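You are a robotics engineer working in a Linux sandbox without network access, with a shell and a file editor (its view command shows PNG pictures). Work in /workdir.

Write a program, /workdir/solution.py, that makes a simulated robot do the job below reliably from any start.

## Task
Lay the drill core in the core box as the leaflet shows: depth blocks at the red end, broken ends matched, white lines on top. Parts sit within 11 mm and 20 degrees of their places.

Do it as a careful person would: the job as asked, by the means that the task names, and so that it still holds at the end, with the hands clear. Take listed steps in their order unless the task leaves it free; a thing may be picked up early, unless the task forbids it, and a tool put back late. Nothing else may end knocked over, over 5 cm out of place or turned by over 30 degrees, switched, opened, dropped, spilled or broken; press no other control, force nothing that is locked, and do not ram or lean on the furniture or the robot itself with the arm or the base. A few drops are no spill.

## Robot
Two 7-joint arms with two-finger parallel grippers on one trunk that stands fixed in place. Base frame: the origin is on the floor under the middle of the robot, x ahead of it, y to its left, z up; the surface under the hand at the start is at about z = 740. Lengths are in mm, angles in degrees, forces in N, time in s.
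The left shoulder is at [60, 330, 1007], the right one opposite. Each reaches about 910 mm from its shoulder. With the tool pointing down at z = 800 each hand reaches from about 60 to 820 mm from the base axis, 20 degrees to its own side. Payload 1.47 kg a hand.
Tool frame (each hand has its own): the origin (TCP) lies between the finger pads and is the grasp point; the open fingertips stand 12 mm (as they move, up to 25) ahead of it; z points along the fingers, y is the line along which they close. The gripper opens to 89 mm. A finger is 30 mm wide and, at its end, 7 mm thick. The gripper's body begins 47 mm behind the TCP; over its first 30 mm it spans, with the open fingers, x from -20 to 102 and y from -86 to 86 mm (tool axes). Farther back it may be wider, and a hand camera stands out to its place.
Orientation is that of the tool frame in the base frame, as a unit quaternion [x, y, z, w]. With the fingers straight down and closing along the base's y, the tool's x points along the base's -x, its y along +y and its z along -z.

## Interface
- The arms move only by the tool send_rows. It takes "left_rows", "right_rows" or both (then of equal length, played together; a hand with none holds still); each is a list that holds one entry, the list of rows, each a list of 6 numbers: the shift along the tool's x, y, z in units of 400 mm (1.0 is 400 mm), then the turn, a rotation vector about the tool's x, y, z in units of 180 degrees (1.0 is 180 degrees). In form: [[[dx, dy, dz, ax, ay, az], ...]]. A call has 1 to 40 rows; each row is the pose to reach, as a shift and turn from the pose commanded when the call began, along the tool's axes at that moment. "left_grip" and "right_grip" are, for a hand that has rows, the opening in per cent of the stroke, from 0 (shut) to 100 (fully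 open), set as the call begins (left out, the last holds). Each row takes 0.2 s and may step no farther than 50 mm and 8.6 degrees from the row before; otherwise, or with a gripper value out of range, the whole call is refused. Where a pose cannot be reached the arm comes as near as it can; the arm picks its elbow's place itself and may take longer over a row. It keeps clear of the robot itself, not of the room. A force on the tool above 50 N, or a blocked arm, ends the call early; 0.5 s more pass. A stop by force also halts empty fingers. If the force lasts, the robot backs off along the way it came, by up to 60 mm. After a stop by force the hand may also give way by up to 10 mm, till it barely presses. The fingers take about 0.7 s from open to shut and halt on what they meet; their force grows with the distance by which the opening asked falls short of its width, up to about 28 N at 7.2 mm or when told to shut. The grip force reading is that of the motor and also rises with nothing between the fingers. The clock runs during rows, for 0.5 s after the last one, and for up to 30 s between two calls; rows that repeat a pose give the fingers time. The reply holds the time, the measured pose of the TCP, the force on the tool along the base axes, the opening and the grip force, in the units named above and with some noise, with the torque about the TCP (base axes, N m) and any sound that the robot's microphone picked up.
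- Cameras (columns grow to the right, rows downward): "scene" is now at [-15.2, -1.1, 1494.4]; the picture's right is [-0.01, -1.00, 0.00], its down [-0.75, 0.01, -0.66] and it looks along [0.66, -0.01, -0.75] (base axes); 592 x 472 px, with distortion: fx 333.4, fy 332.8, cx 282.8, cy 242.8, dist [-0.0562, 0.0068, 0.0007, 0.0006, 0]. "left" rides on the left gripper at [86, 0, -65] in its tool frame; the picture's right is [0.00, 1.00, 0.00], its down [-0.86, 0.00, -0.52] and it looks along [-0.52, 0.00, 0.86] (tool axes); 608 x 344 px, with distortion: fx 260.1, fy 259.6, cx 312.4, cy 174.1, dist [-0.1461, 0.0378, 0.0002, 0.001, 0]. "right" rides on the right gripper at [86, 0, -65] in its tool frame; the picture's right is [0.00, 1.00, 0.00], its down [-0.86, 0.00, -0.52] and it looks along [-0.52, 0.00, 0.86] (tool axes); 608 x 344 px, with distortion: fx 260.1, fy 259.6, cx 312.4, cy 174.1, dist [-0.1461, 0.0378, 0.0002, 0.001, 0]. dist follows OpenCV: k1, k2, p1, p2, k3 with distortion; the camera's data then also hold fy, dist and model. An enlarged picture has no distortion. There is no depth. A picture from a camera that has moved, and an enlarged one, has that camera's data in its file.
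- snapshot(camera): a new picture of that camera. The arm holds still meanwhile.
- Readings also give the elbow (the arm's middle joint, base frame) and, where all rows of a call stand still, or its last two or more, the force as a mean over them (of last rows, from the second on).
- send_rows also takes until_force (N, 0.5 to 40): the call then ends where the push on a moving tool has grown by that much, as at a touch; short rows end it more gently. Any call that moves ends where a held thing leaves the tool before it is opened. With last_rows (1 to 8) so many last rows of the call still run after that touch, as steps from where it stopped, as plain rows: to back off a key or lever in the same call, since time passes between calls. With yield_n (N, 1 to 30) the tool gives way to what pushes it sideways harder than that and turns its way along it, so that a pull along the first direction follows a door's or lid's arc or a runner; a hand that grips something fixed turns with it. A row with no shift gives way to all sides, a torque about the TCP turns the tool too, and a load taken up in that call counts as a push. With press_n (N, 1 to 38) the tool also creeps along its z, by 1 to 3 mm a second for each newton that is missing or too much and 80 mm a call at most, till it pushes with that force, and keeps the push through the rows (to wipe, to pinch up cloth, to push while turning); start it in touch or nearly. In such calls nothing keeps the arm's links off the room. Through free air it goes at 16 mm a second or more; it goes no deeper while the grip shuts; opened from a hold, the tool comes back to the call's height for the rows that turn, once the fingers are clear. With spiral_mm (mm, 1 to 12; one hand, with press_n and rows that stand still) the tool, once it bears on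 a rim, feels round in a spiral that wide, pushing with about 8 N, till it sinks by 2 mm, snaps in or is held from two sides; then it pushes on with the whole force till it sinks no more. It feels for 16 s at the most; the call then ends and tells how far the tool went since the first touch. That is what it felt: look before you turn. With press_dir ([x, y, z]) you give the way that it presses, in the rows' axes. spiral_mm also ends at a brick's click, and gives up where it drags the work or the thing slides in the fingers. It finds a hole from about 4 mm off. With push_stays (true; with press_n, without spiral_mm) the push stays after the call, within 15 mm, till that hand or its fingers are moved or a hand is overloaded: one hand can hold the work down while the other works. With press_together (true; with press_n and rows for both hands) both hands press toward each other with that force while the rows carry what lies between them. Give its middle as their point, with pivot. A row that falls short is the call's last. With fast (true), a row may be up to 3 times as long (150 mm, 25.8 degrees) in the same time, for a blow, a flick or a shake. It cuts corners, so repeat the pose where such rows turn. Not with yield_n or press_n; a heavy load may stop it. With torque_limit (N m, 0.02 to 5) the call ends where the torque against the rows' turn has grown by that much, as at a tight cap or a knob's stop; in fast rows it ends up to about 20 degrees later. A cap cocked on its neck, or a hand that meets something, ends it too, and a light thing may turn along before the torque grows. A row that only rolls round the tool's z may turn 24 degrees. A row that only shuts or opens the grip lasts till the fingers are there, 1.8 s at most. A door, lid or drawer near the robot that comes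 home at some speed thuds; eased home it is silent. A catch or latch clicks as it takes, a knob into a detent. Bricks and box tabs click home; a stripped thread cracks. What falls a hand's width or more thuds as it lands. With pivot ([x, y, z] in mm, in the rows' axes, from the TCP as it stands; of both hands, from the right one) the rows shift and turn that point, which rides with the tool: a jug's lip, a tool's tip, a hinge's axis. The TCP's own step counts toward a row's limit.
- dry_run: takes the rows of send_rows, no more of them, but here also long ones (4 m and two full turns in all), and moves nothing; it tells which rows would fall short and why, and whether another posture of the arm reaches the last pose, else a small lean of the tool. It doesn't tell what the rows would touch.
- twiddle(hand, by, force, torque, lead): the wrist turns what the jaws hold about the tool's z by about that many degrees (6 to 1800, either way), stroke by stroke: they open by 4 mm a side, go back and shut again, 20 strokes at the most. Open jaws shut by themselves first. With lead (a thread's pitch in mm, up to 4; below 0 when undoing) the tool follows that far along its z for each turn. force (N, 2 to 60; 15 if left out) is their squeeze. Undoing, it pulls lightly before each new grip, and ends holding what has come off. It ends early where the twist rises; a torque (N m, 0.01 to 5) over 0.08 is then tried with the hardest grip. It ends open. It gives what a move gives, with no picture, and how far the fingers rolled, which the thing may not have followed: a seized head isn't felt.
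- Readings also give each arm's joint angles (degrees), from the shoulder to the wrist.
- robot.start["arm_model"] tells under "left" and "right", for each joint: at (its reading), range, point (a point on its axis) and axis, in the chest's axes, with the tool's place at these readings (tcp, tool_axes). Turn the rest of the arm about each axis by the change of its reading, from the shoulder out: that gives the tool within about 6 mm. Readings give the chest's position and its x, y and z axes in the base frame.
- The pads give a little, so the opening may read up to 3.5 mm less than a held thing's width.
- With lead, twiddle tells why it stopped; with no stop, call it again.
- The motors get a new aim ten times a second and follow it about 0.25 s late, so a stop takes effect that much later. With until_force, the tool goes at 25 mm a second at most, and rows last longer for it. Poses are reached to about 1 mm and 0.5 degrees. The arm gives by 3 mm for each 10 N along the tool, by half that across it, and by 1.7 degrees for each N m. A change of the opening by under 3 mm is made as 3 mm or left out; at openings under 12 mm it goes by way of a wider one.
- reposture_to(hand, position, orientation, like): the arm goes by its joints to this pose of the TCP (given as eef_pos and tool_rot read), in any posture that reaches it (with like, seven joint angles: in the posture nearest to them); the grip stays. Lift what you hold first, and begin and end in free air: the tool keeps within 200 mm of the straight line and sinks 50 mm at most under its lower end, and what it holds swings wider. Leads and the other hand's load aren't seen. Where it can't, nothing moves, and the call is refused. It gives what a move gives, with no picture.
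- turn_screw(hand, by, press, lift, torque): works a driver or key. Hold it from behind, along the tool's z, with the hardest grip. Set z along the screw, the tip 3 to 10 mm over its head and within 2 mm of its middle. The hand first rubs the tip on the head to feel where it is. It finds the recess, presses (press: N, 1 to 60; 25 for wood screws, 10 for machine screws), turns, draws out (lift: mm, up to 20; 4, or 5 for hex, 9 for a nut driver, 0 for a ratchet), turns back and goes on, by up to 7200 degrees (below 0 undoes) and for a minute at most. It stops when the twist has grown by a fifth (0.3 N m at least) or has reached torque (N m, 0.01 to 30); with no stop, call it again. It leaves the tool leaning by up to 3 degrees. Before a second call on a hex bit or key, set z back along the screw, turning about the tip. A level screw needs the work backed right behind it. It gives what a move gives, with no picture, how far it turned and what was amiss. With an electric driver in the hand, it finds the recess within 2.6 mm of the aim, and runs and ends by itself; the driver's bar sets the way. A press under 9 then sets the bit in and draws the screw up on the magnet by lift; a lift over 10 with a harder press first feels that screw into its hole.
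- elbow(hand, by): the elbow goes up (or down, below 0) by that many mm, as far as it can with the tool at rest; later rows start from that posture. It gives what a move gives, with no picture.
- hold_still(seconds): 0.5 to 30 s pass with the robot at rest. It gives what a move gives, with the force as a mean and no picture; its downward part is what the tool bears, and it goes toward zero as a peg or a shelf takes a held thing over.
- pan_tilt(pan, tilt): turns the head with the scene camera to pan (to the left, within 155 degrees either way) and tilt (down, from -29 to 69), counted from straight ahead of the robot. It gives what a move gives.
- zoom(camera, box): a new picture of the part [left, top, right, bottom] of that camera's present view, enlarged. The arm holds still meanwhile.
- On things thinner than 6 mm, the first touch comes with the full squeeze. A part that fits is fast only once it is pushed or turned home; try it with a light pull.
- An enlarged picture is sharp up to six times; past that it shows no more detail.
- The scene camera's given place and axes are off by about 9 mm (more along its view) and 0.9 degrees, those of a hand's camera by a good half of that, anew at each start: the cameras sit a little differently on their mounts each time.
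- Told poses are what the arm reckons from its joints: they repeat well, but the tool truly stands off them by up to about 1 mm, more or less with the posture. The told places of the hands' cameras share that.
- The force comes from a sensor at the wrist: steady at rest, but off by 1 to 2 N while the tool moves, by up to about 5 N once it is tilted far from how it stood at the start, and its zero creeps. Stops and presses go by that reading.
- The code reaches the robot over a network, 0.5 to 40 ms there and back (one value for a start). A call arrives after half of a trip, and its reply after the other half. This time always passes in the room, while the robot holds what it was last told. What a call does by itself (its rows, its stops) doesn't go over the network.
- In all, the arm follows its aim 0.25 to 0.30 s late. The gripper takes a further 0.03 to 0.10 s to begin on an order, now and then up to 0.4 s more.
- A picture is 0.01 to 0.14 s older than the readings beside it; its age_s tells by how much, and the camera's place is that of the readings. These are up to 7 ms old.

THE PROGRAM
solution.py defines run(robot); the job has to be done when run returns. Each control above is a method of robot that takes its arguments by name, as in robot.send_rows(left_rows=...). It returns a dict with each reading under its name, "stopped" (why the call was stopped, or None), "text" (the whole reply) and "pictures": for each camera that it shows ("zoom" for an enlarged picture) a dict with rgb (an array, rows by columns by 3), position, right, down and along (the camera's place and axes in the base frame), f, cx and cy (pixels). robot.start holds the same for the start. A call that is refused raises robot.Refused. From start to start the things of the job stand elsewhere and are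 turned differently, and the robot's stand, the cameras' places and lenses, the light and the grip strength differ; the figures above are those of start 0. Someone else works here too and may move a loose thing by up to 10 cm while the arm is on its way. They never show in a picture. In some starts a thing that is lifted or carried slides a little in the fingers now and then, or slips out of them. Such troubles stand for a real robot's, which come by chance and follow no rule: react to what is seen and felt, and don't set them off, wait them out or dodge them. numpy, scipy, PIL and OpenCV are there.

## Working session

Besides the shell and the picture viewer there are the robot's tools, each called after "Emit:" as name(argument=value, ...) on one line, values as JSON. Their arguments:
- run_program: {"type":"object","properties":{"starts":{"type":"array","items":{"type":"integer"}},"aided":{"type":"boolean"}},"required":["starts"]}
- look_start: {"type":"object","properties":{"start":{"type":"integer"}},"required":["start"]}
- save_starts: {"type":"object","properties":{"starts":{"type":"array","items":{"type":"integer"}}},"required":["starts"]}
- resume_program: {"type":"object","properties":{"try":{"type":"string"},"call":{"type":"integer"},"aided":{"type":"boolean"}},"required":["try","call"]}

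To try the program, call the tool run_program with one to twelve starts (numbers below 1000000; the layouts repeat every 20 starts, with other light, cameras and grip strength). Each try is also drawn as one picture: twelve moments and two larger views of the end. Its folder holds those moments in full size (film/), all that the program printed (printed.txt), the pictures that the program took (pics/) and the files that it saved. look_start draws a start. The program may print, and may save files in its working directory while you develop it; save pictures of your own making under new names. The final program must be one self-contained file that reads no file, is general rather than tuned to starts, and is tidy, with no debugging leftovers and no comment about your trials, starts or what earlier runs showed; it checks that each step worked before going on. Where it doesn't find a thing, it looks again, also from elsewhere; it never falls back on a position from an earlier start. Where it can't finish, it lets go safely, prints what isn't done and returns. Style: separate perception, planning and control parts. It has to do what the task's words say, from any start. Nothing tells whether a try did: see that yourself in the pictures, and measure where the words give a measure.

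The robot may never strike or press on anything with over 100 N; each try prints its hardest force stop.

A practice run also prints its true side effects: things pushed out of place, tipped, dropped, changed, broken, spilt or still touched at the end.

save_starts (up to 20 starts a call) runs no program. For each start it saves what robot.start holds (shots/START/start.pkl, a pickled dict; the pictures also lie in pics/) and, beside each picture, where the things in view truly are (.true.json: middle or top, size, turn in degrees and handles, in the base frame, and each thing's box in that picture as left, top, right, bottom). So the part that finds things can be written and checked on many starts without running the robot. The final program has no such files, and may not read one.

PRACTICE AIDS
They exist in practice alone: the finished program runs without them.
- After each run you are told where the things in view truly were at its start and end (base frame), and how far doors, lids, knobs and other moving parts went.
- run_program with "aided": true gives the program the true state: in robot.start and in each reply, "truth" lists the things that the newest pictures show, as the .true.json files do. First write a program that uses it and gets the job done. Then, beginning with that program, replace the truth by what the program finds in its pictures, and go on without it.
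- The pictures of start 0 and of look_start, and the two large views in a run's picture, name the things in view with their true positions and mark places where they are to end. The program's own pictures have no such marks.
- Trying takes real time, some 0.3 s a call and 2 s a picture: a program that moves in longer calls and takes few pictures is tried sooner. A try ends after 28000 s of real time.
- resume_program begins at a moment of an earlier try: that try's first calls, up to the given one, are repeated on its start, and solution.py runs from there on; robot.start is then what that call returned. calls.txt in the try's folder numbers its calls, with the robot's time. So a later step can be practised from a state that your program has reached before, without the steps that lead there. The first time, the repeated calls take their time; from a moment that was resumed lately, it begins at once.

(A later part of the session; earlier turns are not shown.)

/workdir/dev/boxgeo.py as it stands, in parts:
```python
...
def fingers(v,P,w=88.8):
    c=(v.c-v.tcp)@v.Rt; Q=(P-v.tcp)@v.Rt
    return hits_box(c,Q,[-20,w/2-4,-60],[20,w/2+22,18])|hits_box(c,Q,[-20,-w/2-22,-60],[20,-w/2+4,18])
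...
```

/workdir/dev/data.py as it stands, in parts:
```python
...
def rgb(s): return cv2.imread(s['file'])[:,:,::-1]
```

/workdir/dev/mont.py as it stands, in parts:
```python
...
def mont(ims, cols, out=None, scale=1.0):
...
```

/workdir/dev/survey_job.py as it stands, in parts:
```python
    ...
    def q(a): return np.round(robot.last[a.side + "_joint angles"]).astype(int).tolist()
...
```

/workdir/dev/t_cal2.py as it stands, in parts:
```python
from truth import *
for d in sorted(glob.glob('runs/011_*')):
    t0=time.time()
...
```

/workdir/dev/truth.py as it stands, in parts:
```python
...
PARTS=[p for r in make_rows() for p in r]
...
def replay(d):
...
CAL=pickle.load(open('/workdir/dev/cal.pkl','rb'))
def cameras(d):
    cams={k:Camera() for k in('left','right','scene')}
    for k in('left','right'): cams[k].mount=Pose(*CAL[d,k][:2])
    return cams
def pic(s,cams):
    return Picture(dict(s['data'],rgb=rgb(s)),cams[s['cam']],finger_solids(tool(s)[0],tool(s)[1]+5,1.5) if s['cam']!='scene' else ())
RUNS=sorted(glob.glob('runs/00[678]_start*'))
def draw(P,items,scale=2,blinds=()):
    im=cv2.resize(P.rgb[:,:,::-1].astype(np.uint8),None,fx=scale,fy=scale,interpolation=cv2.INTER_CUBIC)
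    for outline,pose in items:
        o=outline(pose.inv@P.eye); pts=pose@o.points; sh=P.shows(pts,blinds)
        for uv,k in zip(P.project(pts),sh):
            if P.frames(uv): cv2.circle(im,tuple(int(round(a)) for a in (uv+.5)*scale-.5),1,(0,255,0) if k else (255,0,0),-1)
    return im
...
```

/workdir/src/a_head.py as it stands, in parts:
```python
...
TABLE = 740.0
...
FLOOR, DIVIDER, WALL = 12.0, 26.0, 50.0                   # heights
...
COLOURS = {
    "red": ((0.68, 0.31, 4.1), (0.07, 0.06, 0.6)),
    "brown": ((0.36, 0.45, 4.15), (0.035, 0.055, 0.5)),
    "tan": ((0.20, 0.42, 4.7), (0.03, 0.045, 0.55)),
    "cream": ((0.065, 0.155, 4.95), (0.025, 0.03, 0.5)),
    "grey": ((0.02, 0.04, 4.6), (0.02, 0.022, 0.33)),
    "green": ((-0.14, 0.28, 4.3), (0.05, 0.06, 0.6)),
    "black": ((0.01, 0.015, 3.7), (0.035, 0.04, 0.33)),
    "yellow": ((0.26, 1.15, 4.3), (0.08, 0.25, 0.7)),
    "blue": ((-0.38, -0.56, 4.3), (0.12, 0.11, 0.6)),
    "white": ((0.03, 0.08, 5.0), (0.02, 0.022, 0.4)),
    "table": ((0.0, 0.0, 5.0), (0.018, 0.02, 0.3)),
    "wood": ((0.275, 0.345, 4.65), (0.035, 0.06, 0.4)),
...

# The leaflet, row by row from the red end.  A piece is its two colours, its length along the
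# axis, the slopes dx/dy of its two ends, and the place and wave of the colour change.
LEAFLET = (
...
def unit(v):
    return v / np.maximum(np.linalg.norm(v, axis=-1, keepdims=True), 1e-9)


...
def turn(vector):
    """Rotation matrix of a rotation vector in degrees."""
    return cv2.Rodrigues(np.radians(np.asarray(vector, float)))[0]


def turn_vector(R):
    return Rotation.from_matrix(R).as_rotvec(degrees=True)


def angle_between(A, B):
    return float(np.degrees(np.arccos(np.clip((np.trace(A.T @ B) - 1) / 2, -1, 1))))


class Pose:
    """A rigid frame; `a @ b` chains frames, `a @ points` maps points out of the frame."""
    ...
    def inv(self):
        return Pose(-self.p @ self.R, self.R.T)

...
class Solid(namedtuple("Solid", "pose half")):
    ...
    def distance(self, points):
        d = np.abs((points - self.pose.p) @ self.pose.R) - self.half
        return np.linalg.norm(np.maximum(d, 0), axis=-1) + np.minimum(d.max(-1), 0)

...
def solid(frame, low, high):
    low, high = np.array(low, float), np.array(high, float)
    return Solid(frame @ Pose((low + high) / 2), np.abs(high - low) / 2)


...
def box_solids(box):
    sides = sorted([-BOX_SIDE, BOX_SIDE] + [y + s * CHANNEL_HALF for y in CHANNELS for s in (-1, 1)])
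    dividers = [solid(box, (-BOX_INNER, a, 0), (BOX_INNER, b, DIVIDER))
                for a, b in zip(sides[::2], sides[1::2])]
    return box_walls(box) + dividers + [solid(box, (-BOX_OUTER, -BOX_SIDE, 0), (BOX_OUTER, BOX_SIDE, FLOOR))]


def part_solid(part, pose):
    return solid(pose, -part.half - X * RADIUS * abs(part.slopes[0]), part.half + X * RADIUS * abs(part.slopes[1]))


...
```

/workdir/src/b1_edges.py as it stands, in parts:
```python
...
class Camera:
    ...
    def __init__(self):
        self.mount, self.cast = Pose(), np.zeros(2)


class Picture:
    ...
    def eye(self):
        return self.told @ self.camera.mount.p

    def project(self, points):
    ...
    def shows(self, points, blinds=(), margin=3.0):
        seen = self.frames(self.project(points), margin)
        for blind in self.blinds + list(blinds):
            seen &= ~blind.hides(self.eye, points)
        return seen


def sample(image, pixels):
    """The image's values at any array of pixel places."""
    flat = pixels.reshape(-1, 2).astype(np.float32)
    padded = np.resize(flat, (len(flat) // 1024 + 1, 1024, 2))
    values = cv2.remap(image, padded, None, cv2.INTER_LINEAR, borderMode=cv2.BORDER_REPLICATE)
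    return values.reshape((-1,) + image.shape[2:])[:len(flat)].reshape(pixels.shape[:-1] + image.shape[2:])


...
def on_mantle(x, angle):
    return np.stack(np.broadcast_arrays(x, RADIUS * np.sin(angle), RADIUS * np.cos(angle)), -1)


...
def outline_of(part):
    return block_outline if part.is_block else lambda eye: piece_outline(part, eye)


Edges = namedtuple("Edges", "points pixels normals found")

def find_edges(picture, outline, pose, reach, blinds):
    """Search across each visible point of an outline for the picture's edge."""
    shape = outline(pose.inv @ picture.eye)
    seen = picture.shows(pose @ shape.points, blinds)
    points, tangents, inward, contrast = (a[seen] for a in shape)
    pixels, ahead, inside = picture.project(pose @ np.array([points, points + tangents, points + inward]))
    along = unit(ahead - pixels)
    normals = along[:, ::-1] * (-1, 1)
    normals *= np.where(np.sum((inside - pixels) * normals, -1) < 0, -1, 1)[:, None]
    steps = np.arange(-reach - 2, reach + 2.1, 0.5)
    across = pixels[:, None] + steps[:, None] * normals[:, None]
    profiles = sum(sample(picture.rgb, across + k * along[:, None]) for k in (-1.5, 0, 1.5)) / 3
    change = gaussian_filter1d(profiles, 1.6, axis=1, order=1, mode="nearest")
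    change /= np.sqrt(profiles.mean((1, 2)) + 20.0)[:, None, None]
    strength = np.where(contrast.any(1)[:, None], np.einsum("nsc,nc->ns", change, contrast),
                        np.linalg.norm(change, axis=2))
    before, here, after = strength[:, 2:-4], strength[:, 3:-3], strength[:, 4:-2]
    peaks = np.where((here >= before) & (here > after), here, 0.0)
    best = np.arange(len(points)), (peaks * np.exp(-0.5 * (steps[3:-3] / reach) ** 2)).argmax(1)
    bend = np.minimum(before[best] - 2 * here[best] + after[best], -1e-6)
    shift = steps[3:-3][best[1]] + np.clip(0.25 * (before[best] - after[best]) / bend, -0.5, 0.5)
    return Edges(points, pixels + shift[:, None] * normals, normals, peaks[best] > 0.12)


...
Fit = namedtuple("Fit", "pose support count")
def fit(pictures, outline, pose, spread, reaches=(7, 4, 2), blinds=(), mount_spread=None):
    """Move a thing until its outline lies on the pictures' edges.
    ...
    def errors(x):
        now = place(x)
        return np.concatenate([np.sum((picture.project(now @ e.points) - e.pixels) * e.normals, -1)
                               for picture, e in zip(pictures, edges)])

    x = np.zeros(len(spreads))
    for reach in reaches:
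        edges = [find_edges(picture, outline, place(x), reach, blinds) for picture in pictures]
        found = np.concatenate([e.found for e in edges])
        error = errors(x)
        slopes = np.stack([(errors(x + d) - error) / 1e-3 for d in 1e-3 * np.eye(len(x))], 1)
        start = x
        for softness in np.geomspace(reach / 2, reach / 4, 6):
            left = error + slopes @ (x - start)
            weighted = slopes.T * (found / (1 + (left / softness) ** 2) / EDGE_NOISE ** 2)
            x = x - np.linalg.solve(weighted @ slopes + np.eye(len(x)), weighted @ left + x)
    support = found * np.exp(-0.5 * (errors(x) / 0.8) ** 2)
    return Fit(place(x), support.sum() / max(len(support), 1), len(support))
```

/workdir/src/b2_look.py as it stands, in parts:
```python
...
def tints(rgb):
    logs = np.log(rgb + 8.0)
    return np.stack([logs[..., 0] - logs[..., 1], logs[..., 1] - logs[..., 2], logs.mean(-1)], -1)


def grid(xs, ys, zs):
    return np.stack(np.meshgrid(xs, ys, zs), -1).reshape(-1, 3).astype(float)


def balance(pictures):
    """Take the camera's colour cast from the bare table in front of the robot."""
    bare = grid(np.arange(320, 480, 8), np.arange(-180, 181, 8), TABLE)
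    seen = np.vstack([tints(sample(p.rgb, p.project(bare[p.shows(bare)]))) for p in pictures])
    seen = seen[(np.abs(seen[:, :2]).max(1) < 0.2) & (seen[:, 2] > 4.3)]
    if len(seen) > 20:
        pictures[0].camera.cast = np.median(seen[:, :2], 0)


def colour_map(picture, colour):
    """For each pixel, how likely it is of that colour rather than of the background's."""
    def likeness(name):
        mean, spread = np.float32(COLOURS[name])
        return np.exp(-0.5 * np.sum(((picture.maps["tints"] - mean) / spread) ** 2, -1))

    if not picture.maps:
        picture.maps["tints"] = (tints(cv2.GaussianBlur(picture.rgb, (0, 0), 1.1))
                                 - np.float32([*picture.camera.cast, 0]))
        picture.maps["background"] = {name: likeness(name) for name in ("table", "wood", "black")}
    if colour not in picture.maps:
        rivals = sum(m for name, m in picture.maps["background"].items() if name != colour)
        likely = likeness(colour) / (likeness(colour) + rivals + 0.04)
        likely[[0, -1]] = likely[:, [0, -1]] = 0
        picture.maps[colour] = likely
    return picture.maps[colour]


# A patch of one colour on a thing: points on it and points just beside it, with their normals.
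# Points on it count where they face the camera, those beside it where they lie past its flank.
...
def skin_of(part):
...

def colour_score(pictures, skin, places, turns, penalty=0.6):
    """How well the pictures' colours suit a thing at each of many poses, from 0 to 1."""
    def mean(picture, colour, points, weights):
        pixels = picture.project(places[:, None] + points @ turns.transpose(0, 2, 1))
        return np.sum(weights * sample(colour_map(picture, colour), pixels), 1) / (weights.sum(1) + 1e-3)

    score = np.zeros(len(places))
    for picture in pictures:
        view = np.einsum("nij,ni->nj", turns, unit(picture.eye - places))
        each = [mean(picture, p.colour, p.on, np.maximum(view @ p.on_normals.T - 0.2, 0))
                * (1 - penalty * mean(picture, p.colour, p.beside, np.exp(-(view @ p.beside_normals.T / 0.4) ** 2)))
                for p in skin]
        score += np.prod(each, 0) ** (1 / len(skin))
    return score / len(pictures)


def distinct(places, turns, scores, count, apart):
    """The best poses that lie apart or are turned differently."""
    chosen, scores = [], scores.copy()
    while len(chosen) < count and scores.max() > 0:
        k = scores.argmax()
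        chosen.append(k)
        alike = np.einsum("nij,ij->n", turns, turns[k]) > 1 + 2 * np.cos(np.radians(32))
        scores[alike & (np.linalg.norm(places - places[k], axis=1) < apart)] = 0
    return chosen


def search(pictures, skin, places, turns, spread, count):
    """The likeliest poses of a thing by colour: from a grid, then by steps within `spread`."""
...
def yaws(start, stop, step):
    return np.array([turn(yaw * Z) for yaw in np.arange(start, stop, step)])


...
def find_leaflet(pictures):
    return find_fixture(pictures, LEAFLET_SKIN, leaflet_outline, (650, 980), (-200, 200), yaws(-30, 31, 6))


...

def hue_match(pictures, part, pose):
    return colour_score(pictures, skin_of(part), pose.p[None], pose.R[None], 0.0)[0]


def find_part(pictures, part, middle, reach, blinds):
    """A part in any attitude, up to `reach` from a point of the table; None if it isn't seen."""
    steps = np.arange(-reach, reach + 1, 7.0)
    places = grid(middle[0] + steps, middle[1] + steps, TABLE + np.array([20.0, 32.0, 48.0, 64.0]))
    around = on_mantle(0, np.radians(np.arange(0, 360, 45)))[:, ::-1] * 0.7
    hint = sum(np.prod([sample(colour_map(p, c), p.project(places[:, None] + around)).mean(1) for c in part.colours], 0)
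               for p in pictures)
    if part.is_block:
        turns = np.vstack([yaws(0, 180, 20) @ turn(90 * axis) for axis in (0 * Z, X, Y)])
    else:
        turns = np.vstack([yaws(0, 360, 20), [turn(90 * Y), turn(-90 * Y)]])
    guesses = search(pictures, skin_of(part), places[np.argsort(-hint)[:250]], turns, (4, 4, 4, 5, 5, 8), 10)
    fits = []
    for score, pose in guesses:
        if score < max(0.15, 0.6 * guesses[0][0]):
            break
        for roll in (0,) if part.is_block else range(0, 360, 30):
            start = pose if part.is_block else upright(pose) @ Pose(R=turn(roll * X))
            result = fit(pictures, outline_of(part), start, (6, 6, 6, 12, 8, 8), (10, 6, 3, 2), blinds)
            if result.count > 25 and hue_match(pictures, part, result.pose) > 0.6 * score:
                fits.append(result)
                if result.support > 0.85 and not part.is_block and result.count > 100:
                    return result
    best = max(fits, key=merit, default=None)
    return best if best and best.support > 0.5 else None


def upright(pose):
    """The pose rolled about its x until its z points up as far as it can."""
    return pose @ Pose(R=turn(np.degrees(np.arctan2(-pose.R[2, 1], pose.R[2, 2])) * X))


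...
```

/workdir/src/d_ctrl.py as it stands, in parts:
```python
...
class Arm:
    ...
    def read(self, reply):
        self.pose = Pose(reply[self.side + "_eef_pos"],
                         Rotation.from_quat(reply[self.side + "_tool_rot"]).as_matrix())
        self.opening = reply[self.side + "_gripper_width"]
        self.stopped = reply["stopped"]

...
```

```bash
cd /workdir && python - <<'EOF'
s=open('src/b1_edges.py').read()
s=s.replace('Edges = namedtuple("Edges", "points pixels normals found")','Edges = namedtuple("Edges", "points pixels normals weights")')
s=s.replace('normals, peaks[best] > 0.12)','normals, np.clip(peaks[best] / 0.35 - 0.25, 0, 1))')
s=s.replace('found = np.concatenate([e.found for e in edges])','weights = np.concatenate([e.weights for e in edges])').replace('(found / (1 +','(weights / (1 +').replace('support = found * np.exp','support = weights * np.exp')
open('src/b1_edges.py','w').write(s)
s=open('src/b2_look.py').read()
a=s.index('def colour_map'); b=s.index('# A patch of one colour')
s=s[:a]+'''def colour_maps(picture):
    """For each colour and pixel, how well the colour explains the pixel, against the best one."""
    if not picture.maps:
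        seen = tints(cv2.GaussianBlur(picture.rgb, (0, 0), 1.1)) - np.float32([*picture.camera.cast, 0])
        for name, (mean, spread) in COLOURS.items():
            picture.maps[name] = (1 + np.sum(((seen - np.float32(mean)) / np.float32(spread)) ** 2, -1) / 8) ** -4
        best = np.maximum(np.max(list(picture.maps.values()), 0), 0.05)
        for likely in picture.maps.values():
            likely /= best
            likely[[0, -1]] = likely[:, [0, -1]] = 0
    return picture.maps


'''+s[b:]
s=s.replace('colour_map(picture, colour)','colour_maps(picture)[colour]').replace('colour_map(p, c)','colour_maps(p)[c]')
open('src/b2_look.py','w').write(s)
EOF
cat > dev/t_parts2.py <<'EOF'
from truth import *
R=[];bad=[];F=[];t0=time.time()
for d in sorted(glob.glob('runs/011_*')):
    cams=cameras(d); S=list(replay(d))
    for side,sg in(('left',1),('right',-1)):
        ss=[s for s in S if s['cam']==side]; balance([pic(s,cams) for s in ss[:4]]); P=[pic(s,cams) for s in ss[4:6]]
        for p in PARTS:
            T=ss[4]['poses'][p]; here=T.p[1]*sg>0
            f=find_part(P,p,(640,sg*360),260,[])
            if not here:
                if f: F.append((round(f.support,2),round(hue_match(P,p,f.pose),2),p.name))
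                continue
            if f is None: print(d,'MISS',p.name); bad.append((P[0],p,Fit(T,0,0))); continue
            e=T.inv@f.pose; a=angle_between(np.eye(3),e.R)
            if p.is_block: a=min(angle_between(turn(180*v),e.R) for v in(0*Z,X,Y,Z))
            R.append(np.r_[p.is_block,f.pose.p-T.p,a,f.support,f.count,hue_match(P,p,f.pose)])
            if np.linalg.norm(e.p)>6 or a>8: print(d,'OFF',p.name,R[-1]); bad.append((P[0],p,f))
print(time.time()-t0)
R=np.array(R)
for k in(0,1): r=R[R[:,0]==k]; print(len(r),r.mean(0),r.std(0),r.min(0))
print(len(F),[(float(a),float(b),c) for a,b,c in sorted(F,key=lambda f:-f[0]*f[1])[:8]])
ims=[]
for P,p,f in bad[:16]:
    im=draw(P,[(outline_of(p),f.pose)],3); u,v=(P.project(f.pose.p)*3).astype(int); im=cv2.copyMakeBorder(im,150,150,150,150,0)[max(v,0):v+300,max(u,0):u+300].copy(); cv2.putText(im,p.name,(5,20),0,.6,(0,255,255),2); ims.append(im)
if ims: mont(ims,4,'v/a.png')
EOF
python dev/t_parts2.py
```

```text
runs/011_start11 MISS red-grey piece
runs/011_start11 MISS brown-grey piece
runs/011_start11 MISS grey-cream piece
runs/011_start14 MISS brown-grey piece
runs/011_start14 MISS grey-cream piece
runs/011_start14 MISS green-black piece
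runs/011_start4 MISS brown-grey piece
runs/011_start4 MISS grey-cream piece
runs/011_start8 MISS white block
runs/011_start8 MISS red-grey piece
runs/011_start8 MISS brown-grey piece
runs/011_start8 MISS grey-cream piece
171.06493616104126
49 [  0.    -0.15  -0.     1.57   0.7    0.86 224.33   0.89] [ 0.    0.89  1.12  0.6   0.36  0.06 30.91  0.15] [  0.    -1.46  -1.89  -0.43   0.18   0.69 135.     0.48]
14 [  1.    -0.06  -0.28   0.51   1.31   0.82 133.29   0.96] [ 0.    0.97  1.09  0.94  1.12  0.1  23.19  0.09] [ 1.   -1.66 -2.08 -1.5   0.21  0.53 88.    0.71]
17 [(0.58, 0.96, 'white block'), (0.6, 0.92, 'white block'), (0.52, 0.92, 'white block'), (0.53, 0.79, 'grey-tan piece'), (0.6, 0.49, 'cream-green piece'), (0.59, 0.47, 'cream-brown piece'), (0.54, 0.48, 'cream-green piece'), (0.5, 0.46, 'red-cream piece')]
```

```bash
cd /workdir && python - <<'EOF'
s=open('src/b2_look.py').read()
a=s.index('def colour_maps'); b=s.index('# A patch of one colour')
s=s[:a]+'''def mismatch(seen, colour):
    mean, spread = np.float32(COLOURS[colour])
    return np.sum(((seen - mean) / spread) ** 2, -1)


def tint_map(picture):
    if "tints" not in picture.maps:
        picture.maps["tints"] = (tints(cv2.GaussianBlur(picture.rgb, (0, 0), 1.1))
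                                 - np.float32([*picture.camera.cast, 0]))
    return picture.maps["tints"]


def colour_map(picture, colour):
    """For each pixel, how likely it is of that colour rather than of the background's."""
    if colour not in picture.maps:
        likeness = {name: np.exp(-0.5 * mismatch(tint_map(picture), name)) for name in {colour, *BACKGROUND}}
        likely = likeness[colour] / (sum(likeness.values()) + 0.04)
        likely[[0, -1]] = likely[:, [0, -1]] = 0
        picture.maps[colour] = likely
    return picture.maps[colour]


'''+s[b:]
s=s.replace('colour_maps(picture)[colour]','colour_map(picture, colour)').replace('colour_maps(p)[c]','colour_map(p, c)')
a=s.index('def hue_match'); b=s.index('def find_part')
s=s[:a]+'''def colour_doubt(pictures, part, pose, blinds):
    """By how much some other part's colour would suit the part's surface better than its own."""
    doubts = []
    for patch in skin_of(part):
        points, normals = pose @ patch.on, patch.on_normals @ pose.R.T
        seen = np.vstack([sample(tint_map(p), p.project(points))[
            p.shows(points, blinds) & (np.sum(unit(p.eye - points) * normals, 1) > 0.4)] for p in pictures])
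        if len(seen) > 1:
            typical = np.median(seen, 0)
            doubts.append(mismatch(typical, patch.colour) - min(12.0, *(mismatch(typical, c) for c in PART_COLOURS)))
    return max(doubts, default=np.inf)


'''+s[b:]
s=s.replace("hue_match(pictures, part, result.pose) > 0.6 * score","colour_doubt(pictures, part, result.pose, blinds) < 6.0")
open('src/b2_look.py','w').write(s)
s=open('src/a_head.py').read()
s=s.replace('''
# The leaflet, row by row''','''BACKGROUND = ("table", "wood", "black")
PART_COLOURS = [name for name in COLOURS if name not in ("table", "wood", "paint", "paper")]

# The leaflet, row by row''')
open('src/a_head.py','w').write(s)
s=open('dev/t_parts2.py').read()
s=s.replace("hue_match(P,p,f.pose)","colour_doubt(P,p,f.pose,[])").replace("-f[0]*f[1]","-f[0]").replace("r.min(0))","r.min(0)[5:],r.max(0)[5:])")
open('dev/t_parts2.py','w').write(s)
EOF
python dev/t_parts2.py
```

```text
runs/011_start11 MISS red-grey piece
runs/011_start11 OFF blue block [ 1.   -5.23  0.4   6.78 74.88  0.66 99.    0.  ]
runs/011_start8 MISS white block
164.63272523880005
59 [  0.    -0.14   0.04   1.58   0.83   0.86 223.98   0.38] [ 0.    0.87  1.04  0.67  0.53  0.06 29.19  0.88] [  0.69 135.     0.  ] [  0.96 277.     3.43]
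14 [  1.    -0.29  -0.27   0.84   6.68   0.81 130.71   0.  ] [ 0.    1.7   0.99  1.92 18.96  0.11 23.56  0.  ] [ 0.57 88.    0.  ] [  0.95 156.     0.  ]
9 [(0.61, 4.210000038146973, 'cream-green piece'), (0.58, 2.8499999046325684, 'yellow block'), (0.55, 0.0, 'white block'), (0.53, 0.3199999928474426, 'grey-tan piece'), (0.52, 0.0, 'white block'), (0.52, 0.0, 'white block'), (0.51, 4.03000020980835, 'grey-tan piece'), (0.51, 0.0, 'white block')]
```

```bash
cd /workdir && cat > dev/t_dbg.py <<'EOF'
from truth import *
ims=[]
for d,side,name in(('runs/011_start11','left','red-grey piece'),('runs/011_start11','right','blue block'),('runs/011_start8','left','white block')):
    cams=cameras(d); S=list(replay(d)); ss=[s for s in S if s['cam']==side]; balance([pic(s,cams) for s in ss[:4]]); P=[pic(s,cams) for s in ss[4:6]]
    p=[q for q in PARTS if q.name==name][0]; T=ss[4]['poses'][p]
    f=fit(P,outline_of(p),T,(6,6,6,12,8,8),(10,6,3,2))
    print(name,'true fit',f.support,f.count,(T.inv@f.pose).p,colour_doubt(P,p,f.pose,[]),colour_score(P,skin_of(p),T.p[None],T.R[None]))
    for Q in P:
        im=draw(Q,[(outline_of(p),f.pose)],3); u,v=(Q.project(f.pose.p)*3).astype(int); ims.append(cv2.copyMakeBorder(im,150,150,150,150,0)[v:v+300,u:u+300].copy())
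    im=cv2.resize((colour_map(Q,p.colours[-1])*255).astype(np.uint8),None,fx=3,fy=3); ims.append(cv2.copyMakeBorder(im,150,150,150,150,0)[v:v+300,u:u+300].copy())
    for patch in skin_of(p): print('  ',patch.colour,np.median(sample(tint_map(Q),Q.project((T@patch.on)[(patch.on_normals@T.R.T)@unit(Q.eye-T.p)>.4])),0))
mont(ims,3,'v/a.png')
EOF
python dev/t_dbg.py
```

```text
red-grey piece true fit 0.7331188819808767 157 [ 0.28 -0.82  0.84] 1.8605254 [0.2]
   red [0.64 0.25 3.9 ]
   grey [ 0.  -0.   4.3]
blue block true fit 0.8186758964426243 115 [-1.07 -0.95  1.15] 0.0 [0.61]
   blue [-0.57 -0.7   4.1 ]
white block true fit 0.7850645948732655 112 [0.79 0.39 2.84] 0.0 [0.34]
   white [0.03 0.07 4.95]
```

View /workdir/v/a.png

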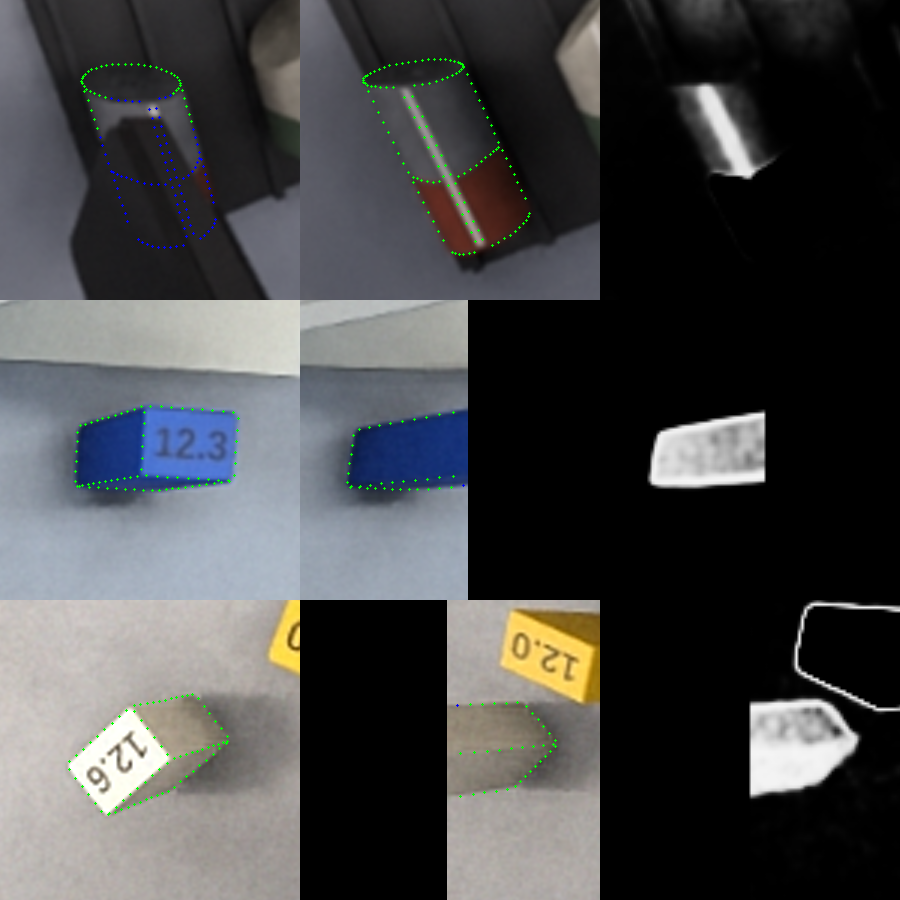

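```bash
cd /workdir && python - <<'EOF'
s=open('src/b1_edges.py').read()
s=s.replace("self.mount, self.cast = Pose(), np.zeros(2)","self.mount, self.cast = Pose(), np.zeros(3, np.float32)")
open('src/b1_edges.py','w').write(s)
s=open('src/b2_look.py').read()
s=s.replace('''    seen = seen[(np.abs(seen[:, :2]).max(1) < 0.2) & (seen[:, 2] > 4.3)]
    if len(seen) > 20:
        pictures[0].camera.cast = np.median(seen[:, :2], 0)''','''    seen = seen[(np.abs(seen[:, :2]).max(1) < 0.2) & (seen[:, 2] > 4.0)]
    if len(seen) > 20:
        pictures[0].camera.cast = np.float32(np.median(seen, 0) - COLOURS["table"][0])''')
s=s.replace('''        picture.maps["tints"] = (tints(cv2.GaussianBlur(picture.rgb, (0, 0), 1.1))
                                 - np.float32([*picture.camera.cast, 0]))''','''        picture.maps["tints"] = tints(cv2.GaussianBlur(picture.rgb, (0, 0), 1.1)) - picture.camera.cast''')
open('src/b2_look.py','w').write(s)
EOF
cat > dev/t_col2.py <<'EOF'
from truth import *
import collections
D=collections.defaultdict(list); casts=[]
for d in RUNS+sorted(glob.glob('runs/011_*')):
    cams=cameras(d); S=list(replay(d)); new='011' in d
    if new: cams['scene'].mount=Pose(*CAL[d,'scene'][:2]); balance([pic(S[0],cams)])
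    for side in('left','right'):
        ss=[s for s in S if s['cam']==side]; balance([pic(s,cams) for s in ss[:4]]); casts.append(cams[side].cast)
    for s in (S[2:] if new else S[1::2]):
        if s['cam']=='scene' and not new: continue
        P=pic(s,cams); M=tint_map(P); bl=box_solids(s['box'])
        for p in PARTS:
            T=s['poses'][p]
            if np.linalg.norm(T.p-P.eye)>(420 if s['cam']!='scene' else 2000) or s['tilt'][p]>1 or not P.shows(T.p[None],margin=30)[0]: continue
            f=fit([P],outline_of(p),T,(3,3,1,3,.5,2),(5,2),bl)
            if f.support<.7 or f.count<40: continue
            for patch in skin_of(p):
                pts=f.pose@patch.on; k=P.shows(pts,bl)&(np.sum(unit(P.eye-pts)*(patch.on_normals@T.R.T),1)>.4)
                if k.sum()>1: D[patch.colour]+=list(sample(M,P.project(pts[k])))
        for name,pts in(('table',grid(np.arange(330,900,40),np.r_[-520:-480:20,-150:151:50,480:521:20],TABLE)),('wood',s['box']@grid(np.arange(-150,151,30),(-93,93),DIVIDER)),('paint',s['box']@grid(-174,np.arange(-90,91,30),WALL))):
            if name=='table': pts=pts[(np.abs(pts[:,1])>400)|(pts[:,0]<440)]
            k=P.shows(pts,bl+[part_solid(p,s['poses'][p]) for p in PARTS],10); D[name]+=list(sample(M,P.project(pts[k]))) if k.any() else []
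print(np.std(casts,0),np.mean(casts,0))
np.set_printoptions(precision=3)
for c,v in D.items():
    v=np.array(v); lo,m,hi=np.percentile(v,[5,50,95],0); print(c,len(v),'mid',(lo+hi)/2,'med',m,'sd',(hi-lo)/3.3)
EOF
python dev/t_col2.py
```

```text
[0.04 0.04 0.08] [-0.   -0.02  0.04]
table 8202 mid [-0.    -0.001  4.874] med [-0.001 -0.002  4.969] sd [0.01  0.017 0.157]
wood 3882 mid [0.267 0.338 4.679] med [0.266 0.352 4.77 ] sd [0.025 0.047 0.172]
paint 1180 mid [1.075 0.13  4.37 ] med [1.065 0.126 4.438] sd [0.085 0.018 0.136]
yellow 863 mid [0.268 1.118 4.216] med [0.231 1.182 4.397] sd [0.047 0.315 0.448]
tan 3122 mid [0.203 0.403 4.521] med [0.187 0.403 4.814] sd [0.022 0.026 0.353]
red 3291 mid [0.655 0.296 4.02 ] med [0.67  0.302 4.211] sd [0.034 0.034 0.33 ]
cream 3671 mid [0.066 0.157 4.733] med [0.059 0.15  5.054] sd [0.015 0.018 0.381]
brown 2485 mid [0.343 0.43  4.022] med [0.345 0.442 4.308] sd [0.023 0.039 0.354]
grey 3386 mid [0.024 0.04  4.356] med [0.02  0.04  4.683] sd [0.015 0.02  0.354]
green 2861 mid [-0.133  0.267  4.109] med [-0.144  0.273  4.357] sd [0.023 0.026 0.373]
white 603 mid [0.038 0.083 4.859] med [0.034 0.082 4.931] sd [0.013 0.018 0.323]
black 464 mid [0.026 0.02  3.698] med [0.025 0.021 3.927] sd [0.021 0.027 0.37 ]
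blue 577 mid [-0.384 -0.557  4.185] med [-0.396 -0.57   4.254] sd [0.099 0.081 0.367]
```

```bash
cd /workdir && python - <<'EOF'
s=open('src/a_head.py').read()
s=s.replace('"grey": ((0.02, 0.04, 4.6), (0.02, 0.022, 0.33))','"grey": ((0.02, 0.04, 4.5), (0.02, 0.025, 0.36))')
s=s.replace('"black": ((0.01, 0.015, 3.7), (0.035, 0.04, 0.33))','"black": ((0.015, 0.015, 3.65), (0.035, 0.04, 0.3))')
s=s.replace('"table": ((0.0, 0.0, 5.0), (0.018, 0.02, 0.3))','"table": ((0.0, 0.0, 5.0), (0.016, 0.02, 0.28))')
s=s.replace('"blue": ((-0.38, -0.56, 4.3), (0.12, 0.11, 0.6))','"blue": ((-0.4, -0.57, 4.2), (0.15, 0.13, 0.6))')
s=s.replace('"yellow": ((0.26, 1.15, 4.3), (0.08, 0.25, 0.7))','"yellow": ((0.26, 1.15, 4.3), (0.08, 0.33, 0.7))')
open('src/a_head.py','w').write(s)
s=open('src/b2_look.py').read()
s=s.replace('''        likely = likeness[colour] / (sum(likeness.values()) + 0.04)
        likely[[0, -1]] = likely[:, [0, -1]] = 0
        picture.maps[colour] = likely
    return picture.maps[colour]
''','''        picture.maps[colour] = likeness[colour] / (sum(likeness.values()) + 0.04) * clear_map(picture)
    return picture.maps[colour]


def clear_map(picture):
    """One where the picture shows the scene, zero at its rim and behind the fingers."""
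    if "clear" not in picture.maps:
        clear = np.zeros(picture.rgb.shape[:2], np.float32)
        clear[1:-1, 1:-1] = 1
        for blind in picture.blinds:
            corners = picture.project(blind.pose @ (grid((-1, 1), (-1, 1), (-1, 1)) * blind.half))
            cv2.fillConvexPoly(clear, cv2.convexHull(corners.astype(np.int32)), 0)
        picture.maps["clear"] = clear
    return picture.maps["clear"]
''')
a=s.index('def colour_score'); b=s.index('def distinct')
s=s[:a]+'''def colour_score(pictures, skin, places, turns):
    """How well the pictures' colours suit a thing at each of many poses, from 0 to 1."""
    def share(colour, points, normals, weigh):
        hits = seen = whole = 0.0
        for picture in pictures:
            weights = weigh(np.einsum("nij,ni->nj", turns, unit(picture.eye - places)) @ normals.T)
            pixels = picture.project(places[:, None] + points @ turns.transpose(0, 2, 1))
            hits += np.sum(weights * sample(colour_map(picture, colour), pixels), 1)
            seen += np.sum(weights * sample(clear_map(picture), pixels), 1)
            whole += weights.sum(1)
        return hits / (0.75 * seen + 0.25 * whole + 1e-3)

    each = [share(p.colour, p.on, p.on_normals, lambda facing: np.maximum(facing - 0.2, 0))
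            * (1 - 0.6 * share(p.colour, p.beside, p.beside_normals, lambda facing: np.exp(-(facing / 0.4) ** 2)))
            for p in skin]
    return np.prod(each, 0) ** (1 / len(skin))


'''+s[b:]
open('src/b2_look.py','w').write(s)
EOF
python dev/t_parts2.py
```

```text
runs/011_start8 MISS white block
runs/011_start8 MISS green-black piece
160.42813062667847
59 [  0.    -0.15   0.05   1.61   0.83   0.86 223.29   0.34] [ 0.    0.86  1.05  0.65  0.53  0.06 29.72  0.77] [  0.69 135.     0.  ] [  0.96 277.     3.31]
14 [  1.     0.14  -0.22   0.26   1.37   0.82 131.86   0.  ] [ 0.    0.97  1.11  1.01  1.23  0.1  22.35  0.  ] [ 0.57 88.    0.  ] [  0.96 156.     0.  ]
10 [(0.62, 0.0, 'white block'), (0.61, 4.760000228881836, 'yellow block'), (0.6, 4.710000038146973, 'yellow block'), (0.58, 4.630000114440918, 'yellow block'), (0.57, 0.0, 'yellow block'), (0.53, 0.0, 'grey-tan piece'), (0.53, 0.0, 'white block'), (0.52, 0.0, 'cream-green piece')]
```

```bash
cd /workdir && cat > dev/t_dbg.py <<'EOF'
from truth import *
ims=[]
for d,side,name in(('runs/011_start8','right','green-black piece'),('runs/011_start8','left','white block')):
    cams=cameras(d); S=list(replay(d)); ss=[s for s in S if s['cam']==side]; balance([pic(s,cams) for s in ss[:4]]); P=[pic(s,cams) for s in ss[4:6]]
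    p=[q for q in PARTS if q.name==name][0]; T=ss[4]['poses'][p]
    f=fit(P,outline_of(p),T,(6,6,6,12,8,8),(10,6,3,2))
    print(name,'true fit',f.support,f.count,(T.inv@f.pose).p,colour_doubt(P,p,f.pose,[]),colour_score(P,skin_of(p),T.p[None],T.R[None]))
    pictures,part,middle,reach=P,p,(640,np.sign(T.p[1])*360),260
    steps = np.arange(-reach, reach + 1, 7.0)
    places = grid(middle[0] + steps, middle[1] + steps, TABLE + np.array([20.0, 32.0, 48.0, 64.0]))
    around = on_mantle(0, np.radians(np.arange(0, 360, 45)))[:, ::-1] * 0.7
    hint = sum(np.prod([sample(colour_map(p, c), p.project(places[:, None] + around)).mean(1) for c in part.colours], 0) for p in pictures)
    o=np.argsort(-hint); print('rank',np.where(np.linalg.norm(places[o]-T.p,axis=1)<9)[0][:4])
    turns = np.vstack([yaws(0, 180, 20) @ turn(90 * axis) for axis in (0 * Z, X, Y)]) if p.is_block else yaws(0,360,20)
    print([(round(float(s),2),(g.p-T.p).round().tolist()) for s,g in search(pictures, skin_of(part), places[o[:250]], turns, (4, 4, 4, 5, 5, 8), 10)])
    ims+=[P[0].rgb[:,:,::-1].astype(np.uint8),(colour_map(P[0],p.colours[-1])*255).astype(np.uint8)]
mont(ims,2,'v/a.png')
EOF
python dev/t_dbg.py
```

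```text
green-black piece true fit 0.8002748911328903 249 [-0.44 -0.3   1.24] 1.926517 [0.57]
rank [ 46  95 225 284]
[(0.62, [22.0, -5.0, 9.0]), (0.6, [16.0, -3.0, 2.0]), (0.59, [5.0, -7.0, -8.0]), (0.59, [10.0, -9.0, -1.0]), (0.59, [0.0, -0.0, 1.0]), (0.57, [36.0, 42.0, -1.0]), (0.57, [29.0, -3.0, 21.0]), (0.56, [18.0, -1.0, 10.0])]
white block true fit 0.7850645948732655 112 [0.79 0.39 2.84] 0.0 [0.42]
rank [ 69 175 246 280]
[(0.83, [-111.0, -107.0, 30.0]), (0.82, [-113.0, -103.0, 43.0]), (0.81, [-146.0, -118.0, 5.0]), (0.8, [-102.0, -104.0, 30.0]), (0.8, [-104.0, -103.0, 24.0]), (0.8, [-118.0, -101.0, 32.0]), (0.78, [-110.0, -98.0, 41.0]), (0.77, [-87.0, -110.0, 7.0]), (0.77, [-99.0, -102.0, 39.0]), (0.75, [-132.0, -112.0, -3.0])]
```

View /workdir/v/a.png

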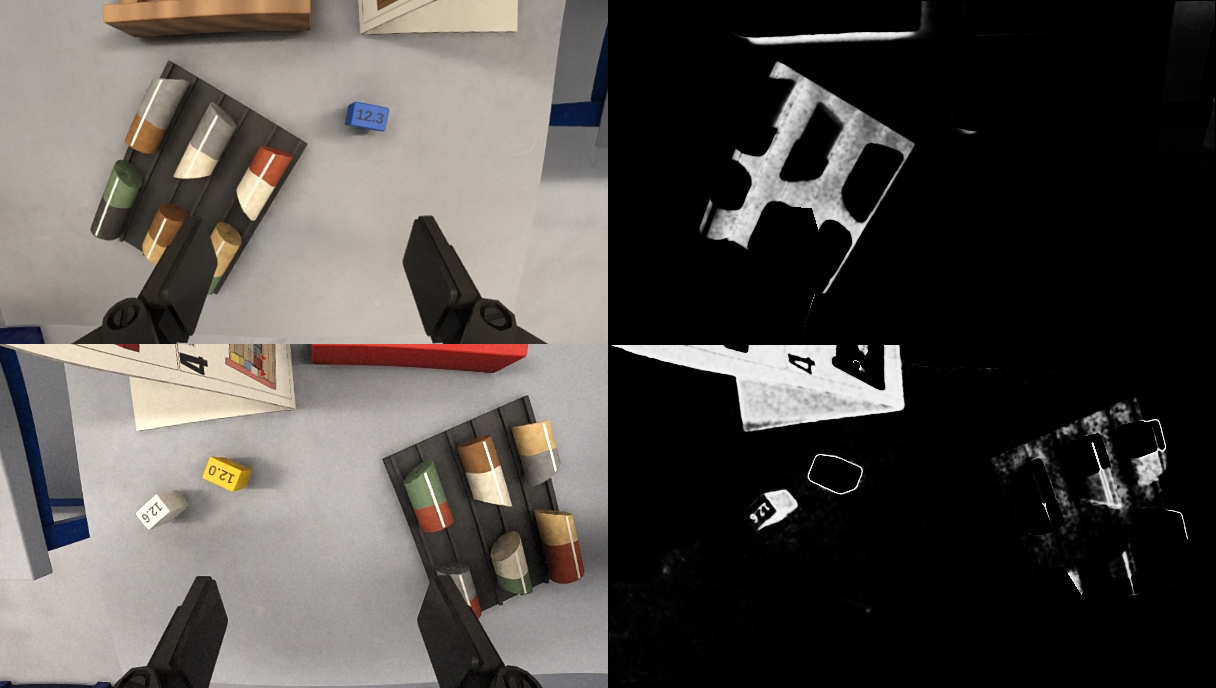

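```bash
cd /workdir && python - <<'EOF'
s=open('src/b2_look.py').read()
a=s.index('def find_part'); b=s.index('def upright')
s=s[:a]+'''def colour_spots(pictures, part, middle, reach, taken):
    """Clusters of free places round a point at which the part's colours show, the likeliest first."""
    steps = np.arange(-reach, reach + 1, 7.0)
    places = grid(middle[0] + steps, middle[1] + steps, TABLE + np.array([20.0, 32.0, 48.0, 64.0]))
    ring = on_mantle(0, np.radians(np.arange(0, 360, 45)))[:, ::-1]
    hint = 0.0
    for picture in pictures:
        near, far = (picture.project(places[:, None] + size * ring) for size in (0.7, 2.6))
        maps = [colour_map(picture, colour) for colour in part.colours]
        hint += np.prod([sample(m, near).mean(1) * (1 - 0.9 * sample(m, far).mean(1)) for m in maps], 0)
    likely = np.argsort(-hint)[:3000]
    likely = likely[hint[likely] > max(0.01, 0.12 * hint.max())]
    for thing in taken:
        likely = likely[thing.distance(places[likely]) > 6.0]
    places, spots = places[likely], []
    while len(places) and len(spots) < 5:
        close = np.linalg.norm((places - places[0])[:, :2], axis=1) < 40.0
        spots.append(places[close][:120])
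        places = places[~close]
    return spots


def attitudes(part, pose):
    """Poses near a guess that its colours don't tell apart from it."""
    if part.is_block:
        return [pose]
    return [upright(pose) @ Pose(R=turn(roll * X)) for roll in range(0, 360, 30)]


def find_part(pictures, part, middle, reach, taken=(), blinds=()):
    """A part in any attitude, up to `reach` from a point of the table and not where it is `taken`."""
    def checked(start):
        result = fit(pictures, outline_of(part), start, (6, 6, 6, 12, 8, 10), (10, 6, 3, 2), blinds)
        plausible = (result.count > 25 and all(thing.distance(result.pose.p) > 3.0 for thing in taken)
                     and colour_doubt(pictures, part, result.pose, blinds) < 6.0)
        return result if plausible else result._replace(support=0.0)

    if part.is_block:
        turns = np.vstack([yaws(0, 180, 20) @ turn(90 * axis) for axis in (0 * Z, X, Y)])
    else:
        turns = np.vstack([yaws(0, 360, 20), [turn(90 * Y), turn(-90 * Y)]])
    fits = []
    for places in colour_spots(pictures, part, middle, reach, taken):
        guesses = search(pictures, skin_of(part), places, turns, (4, 4, 4, 5, 5, 8), 10)
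        starts = [pose if part.is_block else upright(pose) for score, pose in guesses
                  if score > max(0.15, 0.6 * guesses[0][0])]
        for first in sorted(map(checked, starts), key=lambda result: -result.support)[:3]:
            if first.support > 0.2:
                fits += [first] + [checked(start) for start in attitudes(part, first.pose)]
        if any(result.support > 0.8 and result.count > 60 for result in fits):
            break
    best = max(fits, key=merit, default=None)
    return best if best and best.support > 0.5 else None


'''+s[b:]
open('src/b2_look.py','w').write(s)
s=open('dev/t_parts2.py').read()
s=s.replace("f=find_part(P,p,(640,sg*360),260,[])","f=find_part(P,p,(640,sg*360),260,taken)").replace("    for side,sg in","    wide=pic(S[0],cams); balance([wide]); cams['scene'].mount=Pose(*CAL[d,'scene'][:2]); taken=box_solids(S[0]['box'])+[solid(find_leaflet([wide]) @ Pose(R=turn(30*Y)), (0,-212,0), (130,212,304))]\n    for side,sg in")
open('dev/t_parts2.py','w').write(s)
EOF
python dev/t_parts2.py
```

```text
runs/011_start14 MISS green-black piece
198.52839136123657
59 [  0.    -0.15   0.07   1.58   0.78   0.86 223.47   0.31] [ 0.    0.86  1.03  0.62  0.5   0.06 29.58  0.69] [  0.69 136.     0.  ] [  0.96 277.     2.53]
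15 [  1.    -0.06  -0.28   0.78   1.26   0.82 131.87   0.  ] [ 0.    0.97  1.    1.17  1.24  0.09 23.03  0.  ] [ 0.57 88.    0.  ] [  0.96 156.     0.  ]
18 [(0.67, 5.260000228881836, 'yellow block'), (0.65, 4.139999866485596, 'white block'), (0.64, 4.03000020980835, 'yellow block'), (0.62, 4.559999942779541, 'yellow block'), (0.62, 4.460000038146973, 'yellow block'), (0.62, 3.0199999809265137, 'cream-brown piece'), (0.62, 3.859999895095825, 'cream-green piece'), (0.61, 5.519999980926514, 'cream-green piece')]
```

```bash
cd /workdir && cat > dev/t_dbg.py <<'EOF'
from truth import *
ims=[]
for d,side,name in(('runs/011_start14','right','green-black piece'),('runs/011_start8','right','green-black piece')):
    cams=cameras(d); S=list(replay(d)); ss=[s for s in S if s['cam']==side]; balance([pic(s,cams) for s in ss[:4]]); P=[pic(s,cams) for s in ss[4:6]]
    p=[q for q in PARTS if q.name==name][0]; T=ss[4]['poses'][p]
    f=fit(P,outline_of(p),T,(6,6,6,12,8,8),(10,6,3,2))
    print(name,'true fit',f.support,f.count,(T.inv@f.pose).p,colour_doubt(P,p,f.pose,[]),colour_score(P,skin_of(p),T.p[None],T.R[None]))
    for places in colour_spots(P,p,(640,-360),260,[]):
        print(' spot',(T.inv@places[0]).round(),len(places))
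        if np.linalg.norm(places[0]-T.p)<60:
            for s,g in search(P, skin_of(p), places, yaws(0,360,20), (4, 4, 4, 5, 5, 8), 10):
                r=fit(P,outline_of(p),upright(g),(6,6,6,12,8,10),(10,6,3,2)); print('    ',round(float(s),2),(T.inv@g).p.round(),turn_vector((T.inv@upright(g)).R).round(),round(r.support,2))
    for Q in P:
        u,v=Q.project(T.p).astype(int)
        for im in (Q.rgb[:,:,::-1].astype(np.uint8),(colour_map(Q,'black')*255).astype(np.uint8)):
            ims.append(cv2.resize(cv2.copyMakeBorder(im,50,50,50,50,0)[v:v+100,u:u+100],None,fx=2.5,fy=2.5))
mont(ims,4,'v/a.png')
EOF
python dev/t_dbg.py
```

```text
green-black piece true fit 0.7643116740707931 250 [-0.06  0.29  1.66] 3.9533284 [0.62]
 spot [-13.  16.  -4.] 120
     0.66 [-0. 14.  1.] [-0.  2. 24.] 0.3
     0.64 [ 2. -1. -3.] [ 0.  6. -1.] 0.75
     0.64 [-4. 17.  6.] [-0.  1. 23.] 0.29
     0.64 [  5.   7. -12.] [-1.  9. 17.] 0.26
     0.63 [ 1. 19.  8.] [ 2. -8. 32.] 0.26
     0.61 [-7. 20. 16.] [-2. 10. 25.] 0.24
     0.57 [-11.  13.  -5.] [-0.  0. 39.] 0.19
     0.57 [-53.  17.   8.] [ -8.   2. 157.] 0.27
     0.55 [-43.  18.  -5.] [-15.   4. 147.] 0.23
     0.54 [-15.  28.  -2.] [-2.  2. 90.] 0.27
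 spot [-52.   0.  -4.] 58
     0.62 [-54.   2. -16.] [-20.   3. 161.] 0.26
     0.58 [-55.  14.   2.] [ 11.  -3. 152.] 0.26
     0.57 [-54.  11.  -0.] [ -8.   1. 165.] 0.31
     0.56 [-54.  16.  12.] [ -2.   0. 161.] 0.34
     0.54 [-53.  21.   8.] [-17.   2. 164.] 0.21
     0.54 [-54.  24.  15.] [ -4.   1. 159.] 0.23
     0.53 [-52.  12. -17.] [  8.  -3. 137.] 0.25
     0.5 [-45.  30.   6.] [  1.  -1. 106.] 0.19
     0.47 [-48.  26.  13.] [ -7.   3. 133.] 0.18
 spot [ 28. 125.   8.] 87
 spot [-42.  52.  40.] 28
 spot [-10. 102.  40.] 1
green-black piece true fit 0.8002748911328903 249 [-0.44 -0.3   1.24] 1.926517 [0.57]
 spot [-49.   7.  -4.] 120
     0.64 [ 3. 15. -3.] [ 1. -3. 36.] 0.26
     0.62 [-6. 22. 11.] [ 1. -2. 50.] 0.19
     0.6 [-8. 17. 14.] [-2.  7. 27.] 0.24
     0.58 [-13.  26.  21.] [ 1. -4. 35.] 0.22
     0.57 [-53.   9.  -2.] [-13.   2. 164.] 0.36
     0.56 [-54.  14.   4.] [ -1.   0. 155.] 0.24
     0.53 [-41.  21. -17.] [-13.   9. 110.] 0.22
     0.53 [-41.  26.  -0.] [ -7.   3. 130.] 0.17
     0.53 [-18.  26.  -1.] [-4.  4. 81.] 0.24
 spot [-9. 23. 24.] 60
     0.62 [-5. 19.  8.] [-1.  6. 29.] 0.24
     0.61 [-3. 16.  5.] [-1.  2. 28.] 0.28
     0.61 [-5. 19.  1.] [-2.  5. 44.] 0.22
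     0.6 [-0.  9. -6.] [-2. 12. 22.] 0.29
     0.59 [ 2. 13. -1.] [-3.  7. 42.] 0.21
     0.59 [-5. 22. 15.] [ 3. -9. 41.] 0.2
     0.59 [0. 0. 1.] [ 0.  4. -2.] 0.8
     0.57 [-13.  26.  21.] [-1.  2. 44.] 0.2
 spot [ 11. 110.  40.] 78
 spot [-77.  38.  40.] 9
 spot [ 50. 126.  -4.] 2
```

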